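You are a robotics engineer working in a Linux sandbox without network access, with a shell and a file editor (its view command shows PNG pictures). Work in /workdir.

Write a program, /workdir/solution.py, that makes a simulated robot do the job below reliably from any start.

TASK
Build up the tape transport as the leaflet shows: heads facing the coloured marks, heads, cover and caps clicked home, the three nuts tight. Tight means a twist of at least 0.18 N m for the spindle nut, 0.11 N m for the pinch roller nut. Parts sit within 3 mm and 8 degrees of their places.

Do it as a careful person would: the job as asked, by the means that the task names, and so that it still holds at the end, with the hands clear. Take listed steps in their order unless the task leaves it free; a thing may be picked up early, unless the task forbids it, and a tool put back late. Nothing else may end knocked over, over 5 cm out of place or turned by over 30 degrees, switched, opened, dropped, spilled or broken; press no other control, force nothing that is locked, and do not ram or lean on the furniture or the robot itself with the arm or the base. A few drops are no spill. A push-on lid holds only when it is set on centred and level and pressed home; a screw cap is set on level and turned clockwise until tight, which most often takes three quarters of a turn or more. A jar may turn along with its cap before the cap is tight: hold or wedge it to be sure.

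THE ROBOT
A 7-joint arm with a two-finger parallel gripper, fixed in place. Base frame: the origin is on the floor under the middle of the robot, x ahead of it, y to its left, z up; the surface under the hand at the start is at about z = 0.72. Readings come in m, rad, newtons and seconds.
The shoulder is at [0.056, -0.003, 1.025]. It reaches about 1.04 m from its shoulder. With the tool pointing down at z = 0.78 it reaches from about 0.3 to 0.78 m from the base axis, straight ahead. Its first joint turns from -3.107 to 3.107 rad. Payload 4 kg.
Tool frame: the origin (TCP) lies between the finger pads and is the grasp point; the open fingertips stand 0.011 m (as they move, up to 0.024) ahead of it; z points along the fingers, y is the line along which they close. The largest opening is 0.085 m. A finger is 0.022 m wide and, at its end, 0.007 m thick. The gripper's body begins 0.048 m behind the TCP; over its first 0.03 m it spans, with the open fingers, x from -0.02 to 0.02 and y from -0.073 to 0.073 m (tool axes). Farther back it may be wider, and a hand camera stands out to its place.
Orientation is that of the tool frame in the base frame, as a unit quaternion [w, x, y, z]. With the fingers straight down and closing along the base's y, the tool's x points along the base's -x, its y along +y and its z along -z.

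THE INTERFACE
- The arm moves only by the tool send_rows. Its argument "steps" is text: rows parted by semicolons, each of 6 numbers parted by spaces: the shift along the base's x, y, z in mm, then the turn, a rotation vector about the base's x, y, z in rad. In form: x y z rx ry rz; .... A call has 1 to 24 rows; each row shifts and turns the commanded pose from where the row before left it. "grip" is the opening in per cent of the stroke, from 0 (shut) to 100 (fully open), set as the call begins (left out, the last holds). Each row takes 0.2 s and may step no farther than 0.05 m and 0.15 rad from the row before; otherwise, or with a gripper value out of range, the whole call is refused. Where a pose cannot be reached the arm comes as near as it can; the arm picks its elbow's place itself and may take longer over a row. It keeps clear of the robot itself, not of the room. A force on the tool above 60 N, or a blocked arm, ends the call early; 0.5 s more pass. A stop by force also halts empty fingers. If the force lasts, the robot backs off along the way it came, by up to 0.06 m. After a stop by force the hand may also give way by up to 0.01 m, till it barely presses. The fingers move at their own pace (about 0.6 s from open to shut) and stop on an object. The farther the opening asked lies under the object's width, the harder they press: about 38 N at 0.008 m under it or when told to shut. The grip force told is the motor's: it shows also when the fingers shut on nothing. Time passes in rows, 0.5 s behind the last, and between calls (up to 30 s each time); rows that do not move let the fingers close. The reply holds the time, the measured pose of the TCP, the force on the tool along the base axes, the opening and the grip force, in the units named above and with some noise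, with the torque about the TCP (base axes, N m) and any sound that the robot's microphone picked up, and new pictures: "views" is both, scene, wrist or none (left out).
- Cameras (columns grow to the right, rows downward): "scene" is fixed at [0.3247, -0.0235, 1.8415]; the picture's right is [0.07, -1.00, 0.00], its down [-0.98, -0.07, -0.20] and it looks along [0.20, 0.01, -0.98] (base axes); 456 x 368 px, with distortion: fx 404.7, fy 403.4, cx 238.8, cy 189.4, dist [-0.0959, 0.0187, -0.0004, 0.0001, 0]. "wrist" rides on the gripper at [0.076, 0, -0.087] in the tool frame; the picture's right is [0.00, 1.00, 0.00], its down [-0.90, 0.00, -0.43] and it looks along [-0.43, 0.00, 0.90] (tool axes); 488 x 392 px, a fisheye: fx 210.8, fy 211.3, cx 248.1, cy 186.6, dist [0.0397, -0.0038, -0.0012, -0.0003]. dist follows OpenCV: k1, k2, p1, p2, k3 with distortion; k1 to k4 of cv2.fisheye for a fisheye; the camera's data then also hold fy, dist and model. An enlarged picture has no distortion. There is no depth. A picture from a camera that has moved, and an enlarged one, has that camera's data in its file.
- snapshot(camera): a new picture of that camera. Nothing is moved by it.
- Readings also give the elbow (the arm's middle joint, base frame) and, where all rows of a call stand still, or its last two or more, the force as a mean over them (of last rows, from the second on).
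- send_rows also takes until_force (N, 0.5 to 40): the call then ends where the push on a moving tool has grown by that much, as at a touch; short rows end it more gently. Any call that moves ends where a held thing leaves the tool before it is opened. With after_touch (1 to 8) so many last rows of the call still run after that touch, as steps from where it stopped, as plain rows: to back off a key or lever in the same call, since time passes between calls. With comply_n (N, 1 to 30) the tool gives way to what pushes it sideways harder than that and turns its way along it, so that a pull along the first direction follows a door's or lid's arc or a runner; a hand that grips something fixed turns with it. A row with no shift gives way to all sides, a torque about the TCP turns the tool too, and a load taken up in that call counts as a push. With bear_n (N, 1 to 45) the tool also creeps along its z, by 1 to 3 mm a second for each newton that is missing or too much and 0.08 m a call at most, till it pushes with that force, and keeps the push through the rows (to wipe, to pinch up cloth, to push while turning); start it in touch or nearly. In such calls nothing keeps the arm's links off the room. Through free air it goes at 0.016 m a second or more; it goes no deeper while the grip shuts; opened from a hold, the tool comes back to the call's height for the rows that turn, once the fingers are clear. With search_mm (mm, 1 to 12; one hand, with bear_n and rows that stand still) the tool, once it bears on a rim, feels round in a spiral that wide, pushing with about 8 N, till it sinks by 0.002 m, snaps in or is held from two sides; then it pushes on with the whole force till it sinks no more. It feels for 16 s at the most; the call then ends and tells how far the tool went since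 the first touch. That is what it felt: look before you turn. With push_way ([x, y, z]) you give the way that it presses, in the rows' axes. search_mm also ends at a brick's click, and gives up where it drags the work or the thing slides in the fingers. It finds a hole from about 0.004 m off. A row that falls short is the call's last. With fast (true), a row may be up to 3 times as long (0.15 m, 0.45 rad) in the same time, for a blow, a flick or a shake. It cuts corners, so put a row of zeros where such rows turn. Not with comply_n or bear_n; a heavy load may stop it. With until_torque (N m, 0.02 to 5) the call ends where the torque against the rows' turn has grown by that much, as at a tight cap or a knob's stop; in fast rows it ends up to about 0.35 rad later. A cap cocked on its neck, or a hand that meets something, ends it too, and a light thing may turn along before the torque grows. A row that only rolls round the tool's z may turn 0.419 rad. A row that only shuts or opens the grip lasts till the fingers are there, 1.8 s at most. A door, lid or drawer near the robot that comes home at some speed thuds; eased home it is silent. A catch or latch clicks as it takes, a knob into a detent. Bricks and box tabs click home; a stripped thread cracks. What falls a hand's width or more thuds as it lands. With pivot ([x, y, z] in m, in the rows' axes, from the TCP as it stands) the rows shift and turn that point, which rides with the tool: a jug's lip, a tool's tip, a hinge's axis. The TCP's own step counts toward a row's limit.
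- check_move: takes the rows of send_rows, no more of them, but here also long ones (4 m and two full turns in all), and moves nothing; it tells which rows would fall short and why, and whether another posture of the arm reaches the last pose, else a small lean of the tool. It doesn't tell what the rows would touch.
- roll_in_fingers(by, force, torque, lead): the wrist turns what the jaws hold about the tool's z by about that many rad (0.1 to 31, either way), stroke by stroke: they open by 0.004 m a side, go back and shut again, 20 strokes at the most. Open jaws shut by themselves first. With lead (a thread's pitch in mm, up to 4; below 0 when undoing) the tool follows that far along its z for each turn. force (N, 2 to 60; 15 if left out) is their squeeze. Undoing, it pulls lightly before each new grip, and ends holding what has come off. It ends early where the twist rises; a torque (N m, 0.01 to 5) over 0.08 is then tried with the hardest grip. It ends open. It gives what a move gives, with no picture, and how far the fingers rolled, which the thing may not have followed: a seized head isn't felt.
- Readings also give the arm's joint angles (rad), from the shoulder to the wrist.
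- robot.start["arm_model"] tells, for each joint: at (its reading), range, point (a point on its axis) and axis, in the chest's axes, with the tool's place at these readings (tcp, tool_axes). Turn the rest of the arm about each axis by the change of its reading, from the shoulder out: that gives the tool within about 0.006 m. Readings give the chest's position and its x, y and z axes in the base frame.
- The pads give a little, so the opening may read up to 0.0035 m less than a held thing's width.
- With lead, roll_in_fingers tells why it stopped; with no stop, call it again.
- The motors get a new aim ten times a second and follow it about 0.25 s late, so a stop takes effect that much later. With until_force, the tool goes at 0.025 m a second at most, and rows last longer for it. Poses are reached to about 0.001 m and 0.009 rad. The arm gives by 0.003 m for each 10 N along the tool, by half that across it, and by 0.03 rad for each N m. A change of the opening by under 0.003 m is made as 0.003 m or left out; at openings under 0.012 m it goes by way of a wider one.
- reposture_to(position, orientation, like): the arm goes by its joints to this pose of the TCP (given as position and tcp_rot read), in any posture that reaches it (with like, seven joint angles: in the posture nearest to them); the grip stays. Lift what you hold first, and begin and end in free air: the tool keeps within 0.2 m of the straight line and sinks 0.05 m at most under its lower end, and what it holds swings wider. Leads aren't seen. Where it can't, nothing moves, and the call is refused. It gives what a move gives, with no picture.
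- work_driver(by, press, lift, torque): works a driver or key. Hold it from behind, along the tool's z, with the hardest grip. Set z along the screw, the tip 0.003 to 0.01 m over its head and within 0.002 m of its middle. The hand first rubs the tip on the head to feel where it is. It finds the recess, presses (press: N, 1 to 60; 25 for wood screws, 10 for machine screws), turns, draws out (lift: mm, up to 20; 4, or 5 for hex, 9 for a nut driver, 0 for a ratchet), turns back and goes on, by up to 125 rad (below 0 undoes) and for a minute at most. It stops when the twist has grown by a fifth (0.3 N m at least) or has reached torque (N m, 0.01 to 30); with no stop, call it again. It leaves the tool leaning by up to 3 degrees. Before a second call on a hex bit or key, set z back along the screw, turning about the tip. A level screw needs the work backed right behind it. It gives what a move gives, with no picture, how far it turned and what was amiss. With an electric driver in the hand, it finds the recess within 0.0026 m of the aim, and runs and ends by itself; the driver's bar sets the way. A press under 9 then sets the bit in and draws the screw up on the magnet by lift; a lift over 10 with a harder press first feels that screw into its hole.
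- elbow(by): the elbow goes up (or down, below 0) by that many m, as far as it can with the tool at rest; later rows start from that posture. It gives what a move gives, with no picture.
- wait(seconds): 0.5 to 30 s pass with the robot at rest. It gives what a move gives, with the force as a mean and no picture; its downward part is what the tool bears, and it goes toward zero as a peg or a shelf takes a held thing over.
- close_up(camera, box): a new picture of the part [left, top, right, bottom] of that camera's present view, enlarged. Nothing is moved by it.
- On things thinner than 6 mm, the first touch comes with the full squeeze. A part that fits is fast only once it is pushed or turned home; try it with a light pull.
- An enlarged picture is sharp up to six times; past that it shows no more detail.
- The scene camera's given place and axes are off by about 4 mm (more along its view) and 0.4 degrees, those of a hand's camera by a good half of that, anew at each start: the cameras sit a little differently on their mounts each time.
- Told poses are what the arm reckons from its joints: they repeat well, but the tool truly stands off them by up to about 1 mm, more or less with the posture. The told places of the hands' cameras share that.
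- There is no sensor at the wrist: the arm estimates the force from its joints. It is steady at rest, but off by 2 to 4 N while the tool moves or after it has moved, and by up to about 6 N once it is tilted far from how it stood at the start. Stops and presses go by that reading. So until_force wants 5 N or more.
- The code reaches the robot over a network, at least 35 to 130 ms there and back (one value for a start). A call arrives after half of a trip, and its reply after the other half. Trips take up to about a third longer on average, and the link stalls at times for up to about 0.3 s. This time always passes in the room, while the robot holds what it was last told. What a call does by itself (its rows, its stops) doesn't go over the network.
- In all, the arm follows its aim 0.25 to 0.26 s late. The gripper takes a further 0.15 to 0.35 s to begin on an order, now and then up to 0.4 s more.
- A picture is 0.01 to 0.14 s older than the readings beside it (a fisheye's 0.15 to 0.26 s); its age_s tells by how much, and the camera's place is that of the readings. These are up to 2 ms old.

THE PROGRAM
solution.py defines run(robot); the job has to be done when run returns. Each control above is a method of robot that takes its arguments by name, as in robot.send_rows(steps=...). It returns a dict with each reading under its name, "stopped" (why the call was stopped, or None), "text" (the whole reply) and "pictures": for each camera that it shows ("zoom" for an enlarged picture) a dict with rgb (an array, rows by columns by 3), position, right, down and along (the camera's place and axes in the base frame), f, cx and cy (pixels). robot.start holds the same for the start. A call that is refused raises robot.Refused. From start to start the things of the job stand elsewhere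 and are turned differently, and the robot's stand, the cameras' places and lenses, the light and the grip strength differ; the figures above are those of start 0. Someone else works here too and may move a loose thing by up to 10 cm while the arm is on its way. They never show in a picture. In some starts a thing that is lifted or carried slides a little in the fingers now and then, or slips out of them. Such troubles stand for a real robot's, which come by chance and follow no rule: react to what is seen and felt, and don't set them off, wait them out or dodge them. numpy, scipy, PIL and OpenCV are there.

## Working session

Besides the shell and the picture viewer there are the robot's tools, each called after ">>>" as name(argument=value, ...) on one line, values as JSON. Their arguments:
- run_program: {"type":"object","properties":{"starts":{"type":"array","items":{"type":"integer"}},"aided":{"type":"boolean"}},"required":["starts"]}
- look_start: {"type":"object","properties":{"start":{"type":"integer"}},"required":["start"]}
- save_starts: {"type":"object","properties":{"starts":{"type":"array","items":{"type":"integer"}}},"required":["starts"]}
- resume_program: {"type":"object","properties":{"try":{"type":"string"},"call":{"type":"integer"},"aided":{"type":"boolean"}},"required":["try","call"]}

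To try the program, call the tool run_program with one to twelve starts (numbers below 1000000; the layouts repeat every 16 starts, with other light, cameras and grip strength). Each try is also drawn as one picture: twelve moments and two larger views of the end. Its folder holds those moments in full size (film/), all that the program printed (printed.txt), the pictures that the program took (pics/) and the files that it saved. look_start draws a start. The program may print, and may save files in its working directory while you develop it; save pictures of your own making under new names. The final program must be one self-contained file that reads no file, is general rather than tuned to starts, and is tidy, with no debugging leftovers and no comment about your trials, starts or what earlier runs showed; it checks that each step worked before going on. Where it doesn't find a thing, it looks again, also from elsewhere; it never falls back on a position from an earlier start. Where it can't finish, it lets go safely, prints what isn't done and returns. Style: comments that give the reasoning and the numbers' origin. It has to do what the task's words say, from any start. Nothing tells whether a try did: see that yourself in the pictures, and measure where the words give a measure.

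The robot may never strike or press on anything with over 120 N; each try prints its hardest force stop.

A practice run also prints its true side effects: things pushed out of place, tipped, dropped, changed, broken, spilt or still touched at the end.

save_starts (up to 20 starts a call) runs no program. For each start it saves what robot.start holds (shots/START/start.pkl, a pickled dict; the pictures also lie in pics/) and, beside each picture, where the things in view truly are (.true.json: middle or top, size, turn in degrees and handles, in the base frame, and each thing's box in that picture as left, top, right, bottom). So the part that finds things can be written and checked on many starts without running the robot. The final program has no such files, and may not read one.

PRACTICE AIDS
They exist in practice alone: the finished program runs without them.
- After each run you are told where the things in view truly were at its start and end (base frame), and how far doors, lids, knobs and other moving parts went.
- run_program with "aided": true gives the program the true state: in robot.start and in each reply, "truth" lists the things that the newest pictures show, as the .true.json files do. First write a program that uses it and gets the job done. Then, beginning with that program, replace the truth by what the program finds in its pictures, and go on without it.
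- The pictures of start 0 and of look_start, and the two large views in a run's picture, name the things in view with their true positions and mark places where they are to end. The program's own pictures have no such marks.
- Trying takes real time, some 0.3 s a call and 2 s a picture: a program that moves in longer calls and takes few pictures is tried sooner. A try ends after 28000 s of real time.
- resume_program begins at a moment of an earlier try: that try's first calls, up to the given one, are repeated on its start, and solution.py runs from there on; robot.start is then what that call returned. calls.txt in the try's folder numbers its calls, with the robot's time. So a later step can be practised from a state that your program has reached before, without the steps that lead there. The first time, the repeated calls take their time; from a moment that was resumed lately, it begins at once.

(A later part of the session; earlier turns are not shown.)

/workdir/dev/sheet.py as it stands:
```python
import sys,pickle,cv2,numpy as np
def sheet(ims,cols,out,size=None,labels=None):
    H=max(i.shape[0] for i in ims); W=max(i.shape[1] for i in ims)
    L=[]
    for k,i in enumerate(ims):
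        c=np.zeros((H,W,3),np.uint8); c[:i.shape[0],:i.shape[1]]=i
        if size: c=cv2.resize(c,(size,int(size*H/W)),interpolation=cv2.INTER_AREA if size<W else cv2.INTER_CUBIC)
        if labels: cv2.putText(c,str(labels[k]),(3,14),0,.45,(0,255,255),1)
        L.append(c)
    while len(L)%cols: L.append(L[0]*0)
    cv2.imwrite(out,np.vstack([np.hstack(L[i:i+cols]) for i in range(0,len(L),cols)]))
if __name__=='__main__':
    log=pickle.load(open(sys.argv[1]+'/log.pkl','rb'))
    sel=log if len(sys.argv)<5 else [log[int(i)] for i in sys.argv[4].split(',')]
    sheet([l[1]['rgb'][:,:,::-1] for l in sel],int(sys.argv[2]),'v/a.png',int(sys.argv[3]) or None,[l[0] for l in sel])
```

View /workdir/v/a.png

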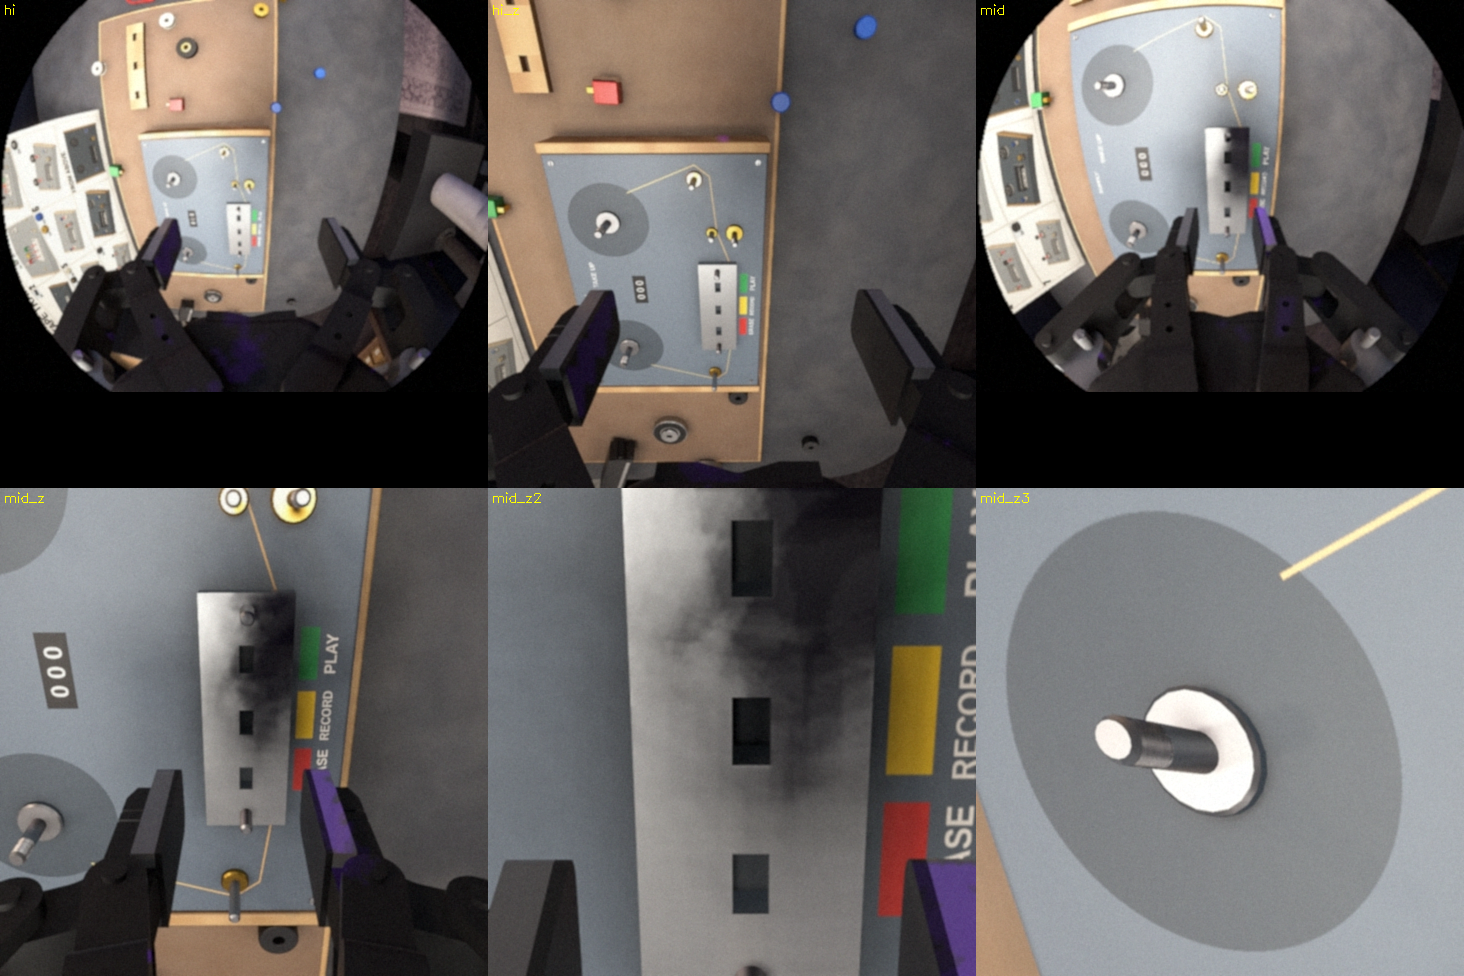

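```bash
cd /workdir
cat > dev/base.py <<'E'
import numpy as np, pickle, time, os, cv2
from scipy.spatial.transform import Rotation as Rot
def rv(v): return Rot.from_rotvec(v).as_matrix()
def lg(R): return Rot.from_matrix(R).as_rotvec()
DOWN=np.diag([-1.,1,-1])
def yawR(a): return rv([0,0,a])@DOWN
def split(R):
    z=R[:,2]; ax=np.cross([0,0,-1.],z); n=np.linalg.norm(ax)
    lean=ax/n*np.arctan2(n,-z[2]) if n>1e-9 else np.zeros(3)
    M=rv(-lean)@R@DOWN
    return lean,np.arctan2(M[1,0],M[0,0])
def unwrap(p,yaw):
    az=np.arctan2(p[1],p[0]); return az+(yaw-az)%(2*np.pi)
class Arm:
    def __init__(s,robot):
        s.r=robot; s.log=[]; s.take(robot.start); s.cp=s.p.copy(); s.cR=s.R.copy(); s.verbose=True
        s.wrist=robot.start['pictures'].get('wrist') if robot.start.get('pictures') else None
        if s.wrist is None: s.wrist=robot.snapshot(camera='wrist')['pictures']['wrist']
        w=s.wrist; s.camp=s.R.T@(w['position']-s.p); s.camR=s.R.T@np.array([w['right'],w['down'],w['along']]).T
    def take(s,o):
        s.o=o; s.p=np.array(o['position']); q=o['tcp_rot']; s.R=Rot.from_quat([q[1],q[2],q[3],q[0]]).as_matrix(); s.q=np.array(o['joint angles']); return o
    def rows(s,rows,**k):
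        t=time.time()
        o=s.r.send_rows(steps='; '.join(' '.join('%.5f'%x for x in r) for r in rows),**k)
        s.take(o)
        for r in rows: s.cp=s.cp+np.array(r[:3])/1000; s.cR=rv(r[3:])@s.cR
        if s.verbose: print('rows',len(rows),k,'->',o['position'],'err',np.round((s.p-s.cp)*1000,1),np.round(lg(s.R@s.cR.T),3),'F',o['contact_force'],'w',o['gripper_width'],o['grasp_force'],o['stopped'],'t',o['time'],'real %.1f'%(time.time()-t),[l for l in o['text'].split('\n') if not l.split(':')[0] in ('time','position','tcp_rot','contact_force','wrist_torque','gripper_width','grasp_force','joint angles','elbow','chest position','chest axes',"joints allow a turn about the tool's z of")])
        if o['stopped'] or np.linalg.norm(s.p-s.cp)>.012 or 'bear_n' in k: s.cp=s.p.copy(); s.cR=s.R.copy()
        return o
    def go(s,p,R=None,step=.04,**k):
        p=np.array(p,float); R=s.cR if R is None else R
        l0,y0=split(s.cR); l1,y1=split(R)
        az=np.arctan2(s.cp[1],s.cp[0]); y0=y0+2*np.pi*np.round((s.q[6]+np.pi+az-y0)/2/np.pi); y1=unwrap(p,y1)
        if np.linalg.norm(lg(R@s.cR.T))<.15: y1=y0+(y1-y0+np.pi)%(2*np.pi)-np.pi
        n=max(1,int(np.ceil(max(np.linalg.norm(p-s.cp)/step,(abs(y1-y0)+np.linalg.norm(l1-l0))/.14))))
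        rows=[];pp=s.cp;RR=s.cR
        for i in range(1,n+1):
            u=i/n; P=s.cp+(p-s.cp)*u; Q=rv(l0+(l1-l0)*u)@yawR(y0+(y1-y0)*u)
            rows.append(list((P-pp)*1000)+list(lg(Q@RR.T))); pp=P;RR=Q
        for i in range(0,n,24):
            o=s.rows(rows[i:i+24],**k)
            if o['stopped']: break
        return o
    def hop(s,p,R,z=.9,**k):
        s.go([s.cp[0],s.cp[1],max(z,s.cp[2])]); s.go([p[0],p[1],max(z,p[2])],R,**k); s.go(p,R); return s.rest()
    def rest(s,n=3,**k): return s.rows([[0]*6]*n,**k)
    def shot(s,name,box=None,cam='wrist'):
        o=s.r.snapshot(camera=cam) if box is None else s.r.close_up(camera=cam,box=[int(round(b)) for b in box])
        p=o['pictures'][cam if box is None else 'zoom']
        s.log.append((name,p,s.p.copy(),s.R.copy(),o.get('truth'),s.q.copy(),s.o['gripper_width'])); s.truth=o.get('truth'); return o
    def zoom(s,name,X,rad):
        w=s.wrist; c=s.camR.T@(s.R.T@(np.array(X)-s.p)-s.camp)
        pts=np.array([[c[0]/c[2]+a*rad/c[2],c[1]/c[2]+b*rad/c[2]] for a in(-1,1) for b in (-1,1)])
        r=np.linalg.norm(pts,axis=1); th=np.arctan(r); k=w['dist']; td=th*(1+k[0]*th**2+k[1]*th**4+k[2]*th**6+k[3]*th**8)
        u=pts*(td/r)[:,None]*[w['f'],w['fy']]+[w['cx'],w['cy']]
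        H,W=w['rgb'].shape[:2]
        return s.shot(name,[max(0,u[:,0].min()),max(0,u[:,1].min()),min(W,u[:,0].max()),min(H,u[:,1].max())])
    def zoom_scene(s,name,X,half=38):
        w=s.r.start['pictures']['scene']; c=np.array([w['right'],w['down'],w['along']])@(np.array(X)-w['position']); x=c[:2]/c[2]; r2=x@x; k=w['dist']
        u=x*(1+k[0]*r2+k[1]*r2*r2)*[w['f'],w['fy']]+[w['cx'],w['cy']]
        return s.shot(name,[u[0]-half,u[1]-half*.8,u[0]+half,u[1]+half*.8],cam='scene')
    def save(s): pickle.dump(s.log,open('log.pkl','wb'))
E
cat > solution.py <<'E'
import sys; sys.path.insert(0,'/workdir/dev')
from base import *
def run(robot):
    a=Arm(robot); a.verbose=False
    T=robot.start['truth']
    def get(n,near):
        return min([t for t in T if t['name']==n],key=lambda t:np.linalg.norm(np.array(t['centre'][:2])-near))
    items=[('erase head',[.67,-.16]),('guide roller',[.67,-.3]),('pinch roller',[.6,-.2]),('pinch roller nut',[.5,-.3]),('roller cap',[.43,-.2]),('spindle nut',[.54,.25]),('reel table',[.64,.33]),('spindle nut',[.42,.38])]
    for n,near in items:
        t=get(n,near); X=np.array(t['centre']); rad=max(.027,t['size'][0]*.7)
        for yaw,lean,off in [(90,0,0),(180,0,0),(270,0,0),(180,0,-.06),(90,-25,0),(270,-25,0),(180,-25,0)]:
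            R=yawR(np.radians(yaw))@rv([0,np.radians(lean),0])
            p=X+np.array([0,0,.075])+R[:,0]*[1,1,0]*(-off if lean==0 else .09)+(np.array([0,0,.02]) if lean else 0)
            if np.linalg.norm(p-.3095*R[:,2]-[.056,0,1.025])>.725: continue
            a.hop(p,R,z=.87); a.zoom(f'{n} {yaw} {lean} {off}',X,rad)
    D=np.array([.623,.04,.77])
    for yaw in (90,180,270):
        for dx,dy in [(-.055,.125),(-.055,.02),(-.065,-.06),(-.055,-.125),(.05,.08),(.05,-.08)]:
            R=yawR(np.radians(yaw)); X=D+[dx,dy,.01]
            a.hop(X+[0,0,.075],R,z=.87); a.zoom(f'deck {yaw} {dx} {dy}',X,.04 if dy!=.02 else .075)
            a.zoom(f'deckwide {yaw} {dx} {dy}',X,.13)
    a.save()
E
```

```text
(no output)
```

>>> run_program(starts=[0], aided=true)

```text
start 0: the program ran to its end; ended at 414 s after 344 calls; force stops 0; side effects: none; picture: runs/005_start0/film.png
truly, at the start (base frame, m): reel table middle [0.648, 0.327, 0.74], turned 32.0 degrees; guide roller middle [0.678, -0.303, 0.74], turned -179.0 degrees; reel table middle [0.596, 0.435, 0.736], turned -166.0 degrees; guide roller middle [0.816, -0.245, 0.74], turned -68.0 degrees; pinch roller middle [0.646, -0.252, 0.74], turned -8.0 degrees; erase head middle [0.67, -0.162, 0.741], turned -79.0 degrees; record head middle [0.498, -0.351, 0.729], turned -98.0 degrees; play head middle [0.809, -0.046, 0.741], turned -101.0 degrees; head cover middle [0.742, 0.408, 0.745], turned -109.0 degrees; spindle nut middle [0.543, 0.248, 0.738], turned 127.0 degrees; roller cap middle [0.505, -0.151, 0.738], turned 51.0 degrees; spindle nut middle [0.422, 0.38, 0.727], turned -29.0 degrees; roller cap middle [0.43, -0.213, 0.726], turned 91.0 degrees; pinch roller nut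 middle [0.53, -0.311, 0.738], turned 88.0 degrees; red synthesiser plug middle [0.541, -0.364, 0.727], turned -90.0 degrees; red synthesiser plug middle [0.541, -0.406, 0.727], turned -90.0 degrees
truly, at the end (base frame, m): reel table middle [0.648, 0.327, 0.74], turned 32.0 degrees; guide roller middle [0.678, -0.303, 0.74], turned -179.0 degrees; reel table middle [0.596, 0.435, 0.736], turned -166.0 degrees; guide roller middle [0.816, -0.245, 0.74], turned -68.0 degrees; pinch roller middle [0.646, -0.252, 0.74], turned -8.0 degrees; erase head middle [0.67, -0.162, 0.741], turned -79.0 degrees; play head middle [0.809, -0.046, 0.741], turned -101.0 degrees; head cover middle [0.742, 0.408, 0.745], turned -109.0 degrees; spindle nut middle [0.543, 0.248, 0.738], turned 127.0 degrees; roller cap middle [0.505, -0.151, 0.738], turned 51.0 degrees; spindle nut middle [0.422, 0.38, 0.727], turned -29.0 degrees; roller cap middle [0.43, -0.213, 0.726], turned 91.0 degrees; pinch roller nut middle [0.53, -0.311, 0.738], turned 88.0 degrees; tape transport middle [0.623, 0.04, 0.767], turned -90.0 degrees; brown work board middle [0.663, 0.04, 0.731], turned -90.0 degrees; tape transport leaflet middle [0.936, 0.04, 0.853], turned -90.0 degrees
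```

```bash
cd /workdir; python3 -c "
import pickle
L=pickle.load(open('runs/005_start0/log.pkl','rb'))
print('; '.join(f'{i}:{l[0]}' for i,l in enumerate(L) if 'wide' not in l[0]))
print([t for t in L[-1][4] if 'leaf' in t['name']])
"; python3 dev/sheet.py runs/005_start0 4 380 0,1,2,3,4,5,6,7,9,10,13,16
```

```text
0:erase head 90 0 0; 1:erase head 180 0 0; 2:erase head 270 0 0; 3:erase head 180 0 -0.06; 4:erase head 90 -25 0; 5:erase head 270 -25 0; 6:guide roller 90 0 0; 7:guide roller 180 0 0; 8:guide roller 270 0 0; 9:guide roller 270 -25 0; 10:pinch roller 90 0 0; 11:pinch roller 180 0 0; 12:pinch roller 270 0 0; 13:pinch roller 180 0 -0.06; 14:pinch roller 270 -25 0; 15:pinch roller nut 90 0 0; 16:pinch roller nut 180 0 0; 17:pinch roller nut 270 0 0; 18:pinch roller nut 180 0 -0.06; 19:pinch roller nut 90 -25 0; 20:pinch roller nut 270 -25 0; 21:roller cap 90 0 0; 22:roller cap 180 0 0; 23:roller cap 270 0 0; 24:roller cap 180 0 -0.06; 25:roller cap 90 -25 0; 26:roller cap 270 -25 0; 27:roller cap 180 -25 0; 28:spindle nut 90 0 0; 29:spindle nut 180 0 0; 30:spindle nut 270 0 0; 31:spindle nut 180 0 -0.06; 32:spindle nut 90 -25 0; 33:spindle nut 270 -25 0; 34:reel table 90 0 0; 35:reel table 180 0 0; 36:reel table 270 0 0; 37:reel table 90 -25 0; 38:spindle nut 90 0 0; 39:spindle nut 180 0 0; 40:spindle nut 270 0 0; 41:spindle nut 180 0 -0.06; 42:spindle nut 90 -25 0; 43:spindle nut 270 -25 0; 44:spindle nut 180 -25 0; 45:deck 90 -0.055 0.125; 47:deck 90 -0.055 0.02; 49:deck 90 -0.065 -0.06; 51:deck 90 -0.055 -0.125; 53:deck 90 0.05 0.08; 55:deck 90 0.05 -0.08; 57:deck 180 -0.055 0.125; 59:deck 180 -0.055 0.02; 61:deck 180 -0.065 -0.06; 63:deck 180 -0.055 -0.125; 65:deck 180 0.05 0.08; 67:deck 180 0.05 -0.08; 69:deck 270 -0.055 0.125; 71:deck 270 -0.055 0.02; 73:deck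 270 -0.065 -0.06; 75:deck 270 -0.055 -0.125; 77:deck 270 0.05 0.08; 79:deck 270 0.05 -0.08
[]
```

View /workdir/v/a.png

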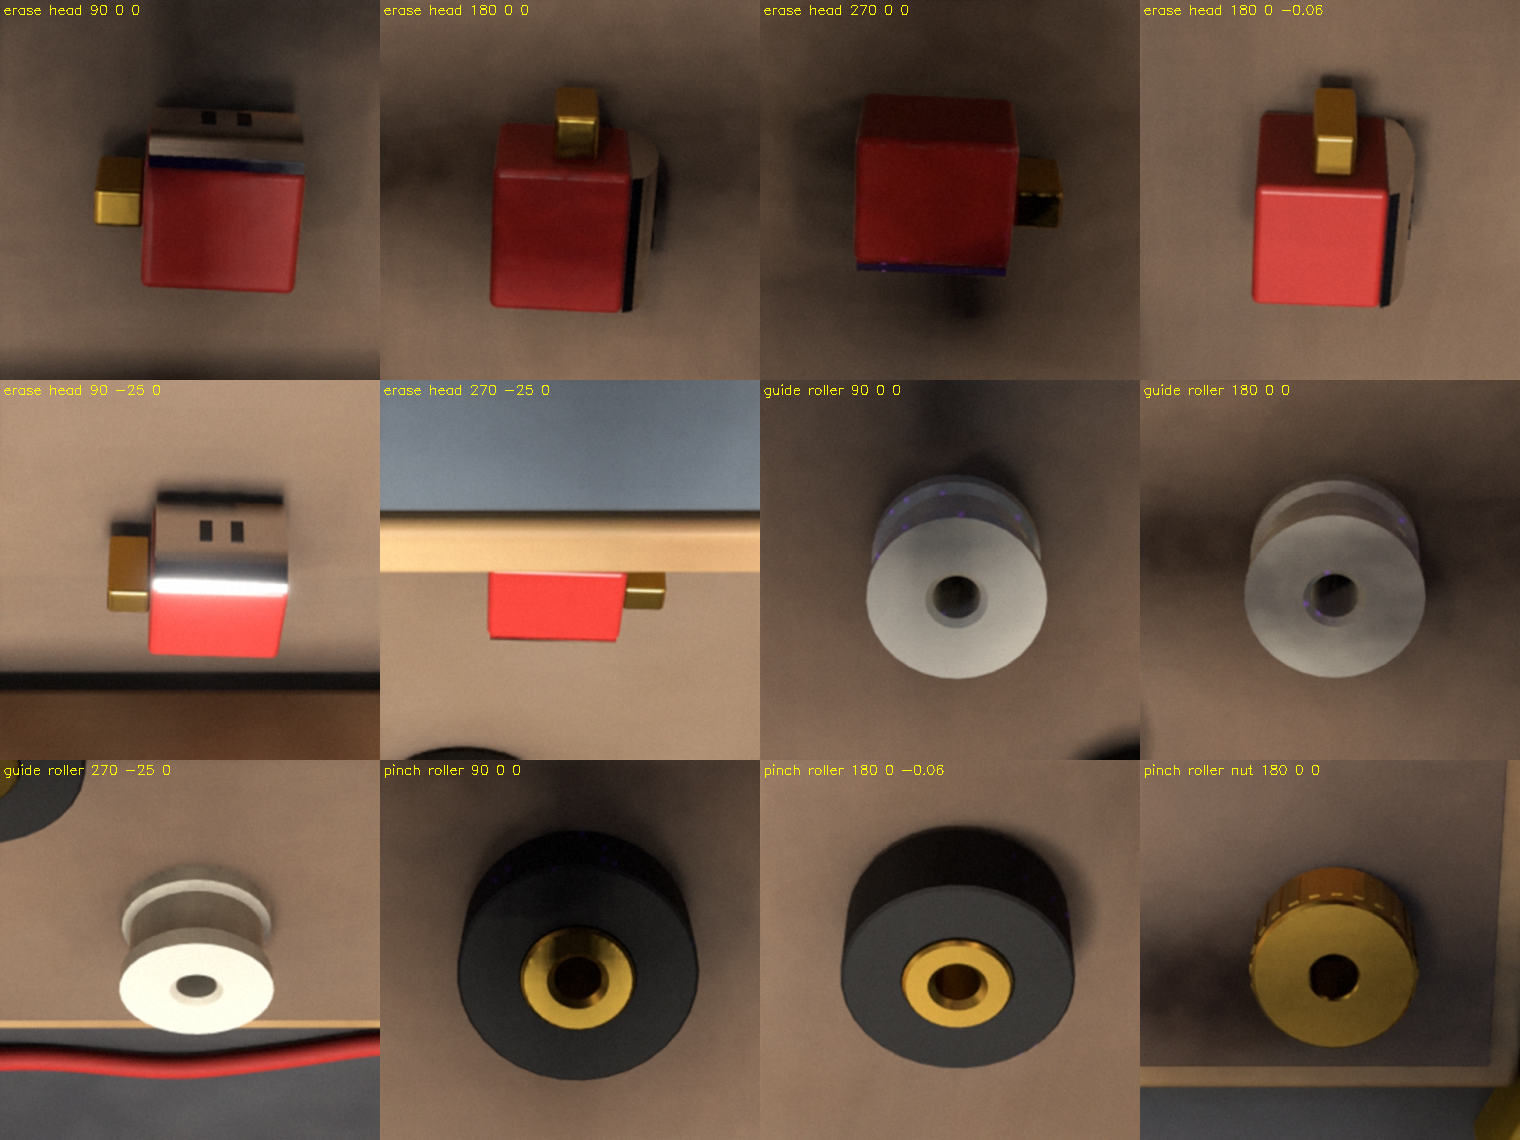

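```bash
cd /workdir; python3 dev/sheet.py runs/005_start0 4 380 19,21,25,28,32,34,37,38,44,45,47,49,51,53,61,65
```

```text
(no output)
```

View /workdir/v/a.png

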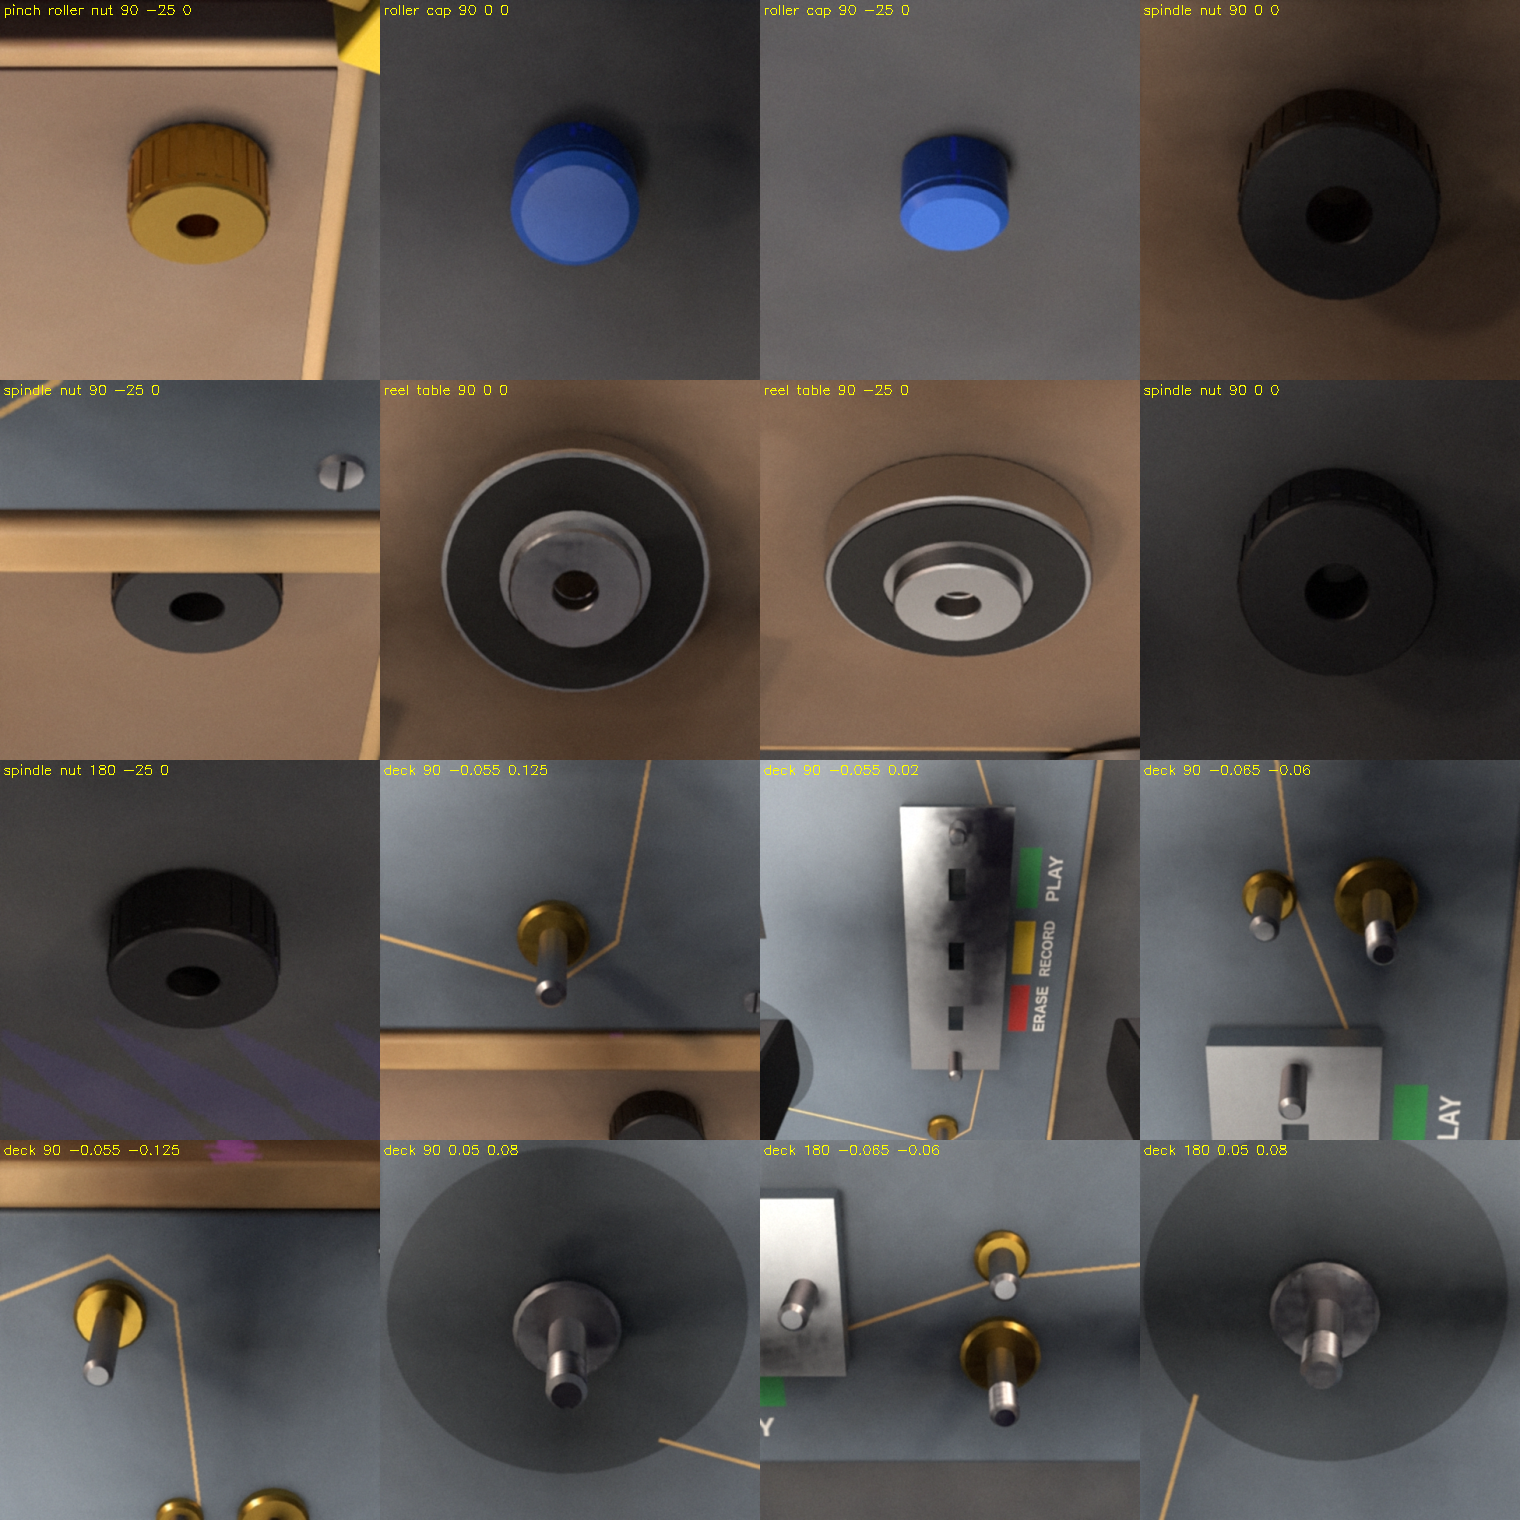

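```bash
cd /workdir; cat > dev/ortho.py <<'E'
import pickle,numpy as np,cv2
L=pickle.load(open('/workdir/runs/005_start0/log.pkl','rb'))
def ortho(p,z,x0,x1,y0,y1,res):
    xs=np.arange(x1,x0,-res); ys=np.arange(y1,y0,-res)
    X=np.stack(np.broadcast_arrays(xs[:,None],ys[None,:],z),-1)
    c=(X-p['position'])@np.array([p['right'],p['down'],p['along']]).T
    u=(c[...,0]/c[...,2]*p['f']+p['cx']).astype('f4'); v=(c[...,1]/c[...,2]*p['f']+p['cy']).astype('f4')
    return cv2.remap(p['rgb'],u,v,cv2.INTER_LINEAR),(u>0)&(v>0)&(u<487)&(v<400)
V=[l[1] for l in L if 'deckwide' in l[0]]
for z in np.arange(.76,.775,.002):
    o=[ortho(p,z,.52,.73,-.11,.19,.001) for p in V]
    A=np.array([np.where(m,i.mean(-1)-cv2.GaussianBlur(i.mean(-1),(0,0),2),np.nan) for i,m in o])
    print(round(z,3),np.nanmean(np.nanmedian(A,0)**2))
z=.768
o=[ortho(p,z,.623-.115,.623+.115,.04-.17,.04+.17,.00025) for p in V]
A=np.array([np.where(m[...,None],i,np.nan) for i,m in o],dtype='f4')
im=np.nan_to_num(np.nanmedian(A,0)).astype('u1')[:,:,::-1].copy()
for x in range(-110,111,10):
    v=int((115-x)*4); cv2.line(im,(0,v),(12,v),(0,255,255)); cv2.putText(im,str(x),(14,v+4),0,.35,(0,255,255))
for y in range(-160,161,10):
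    u=int((170-y)*4); cv2.line(im,(u,0),(u,12),(0,255,255)); cv2.putText(im,str(y),(u-10,24),0,.35,(0,255,255))
cv2.imwrite('/workdir/v/a.png',im)
E
python3 dev/ortho.py 2>&1 | grep -v Warn
```

```text
0.76 3.088047316693124
0.762 3.753144161536882
0.764 4.174108442274358
0.766 5.416839210343594
0.768 7.9989070134608315
0.77 16.009737271236805
0.772 23.545866314777616
0.774 22.631532730308624
```

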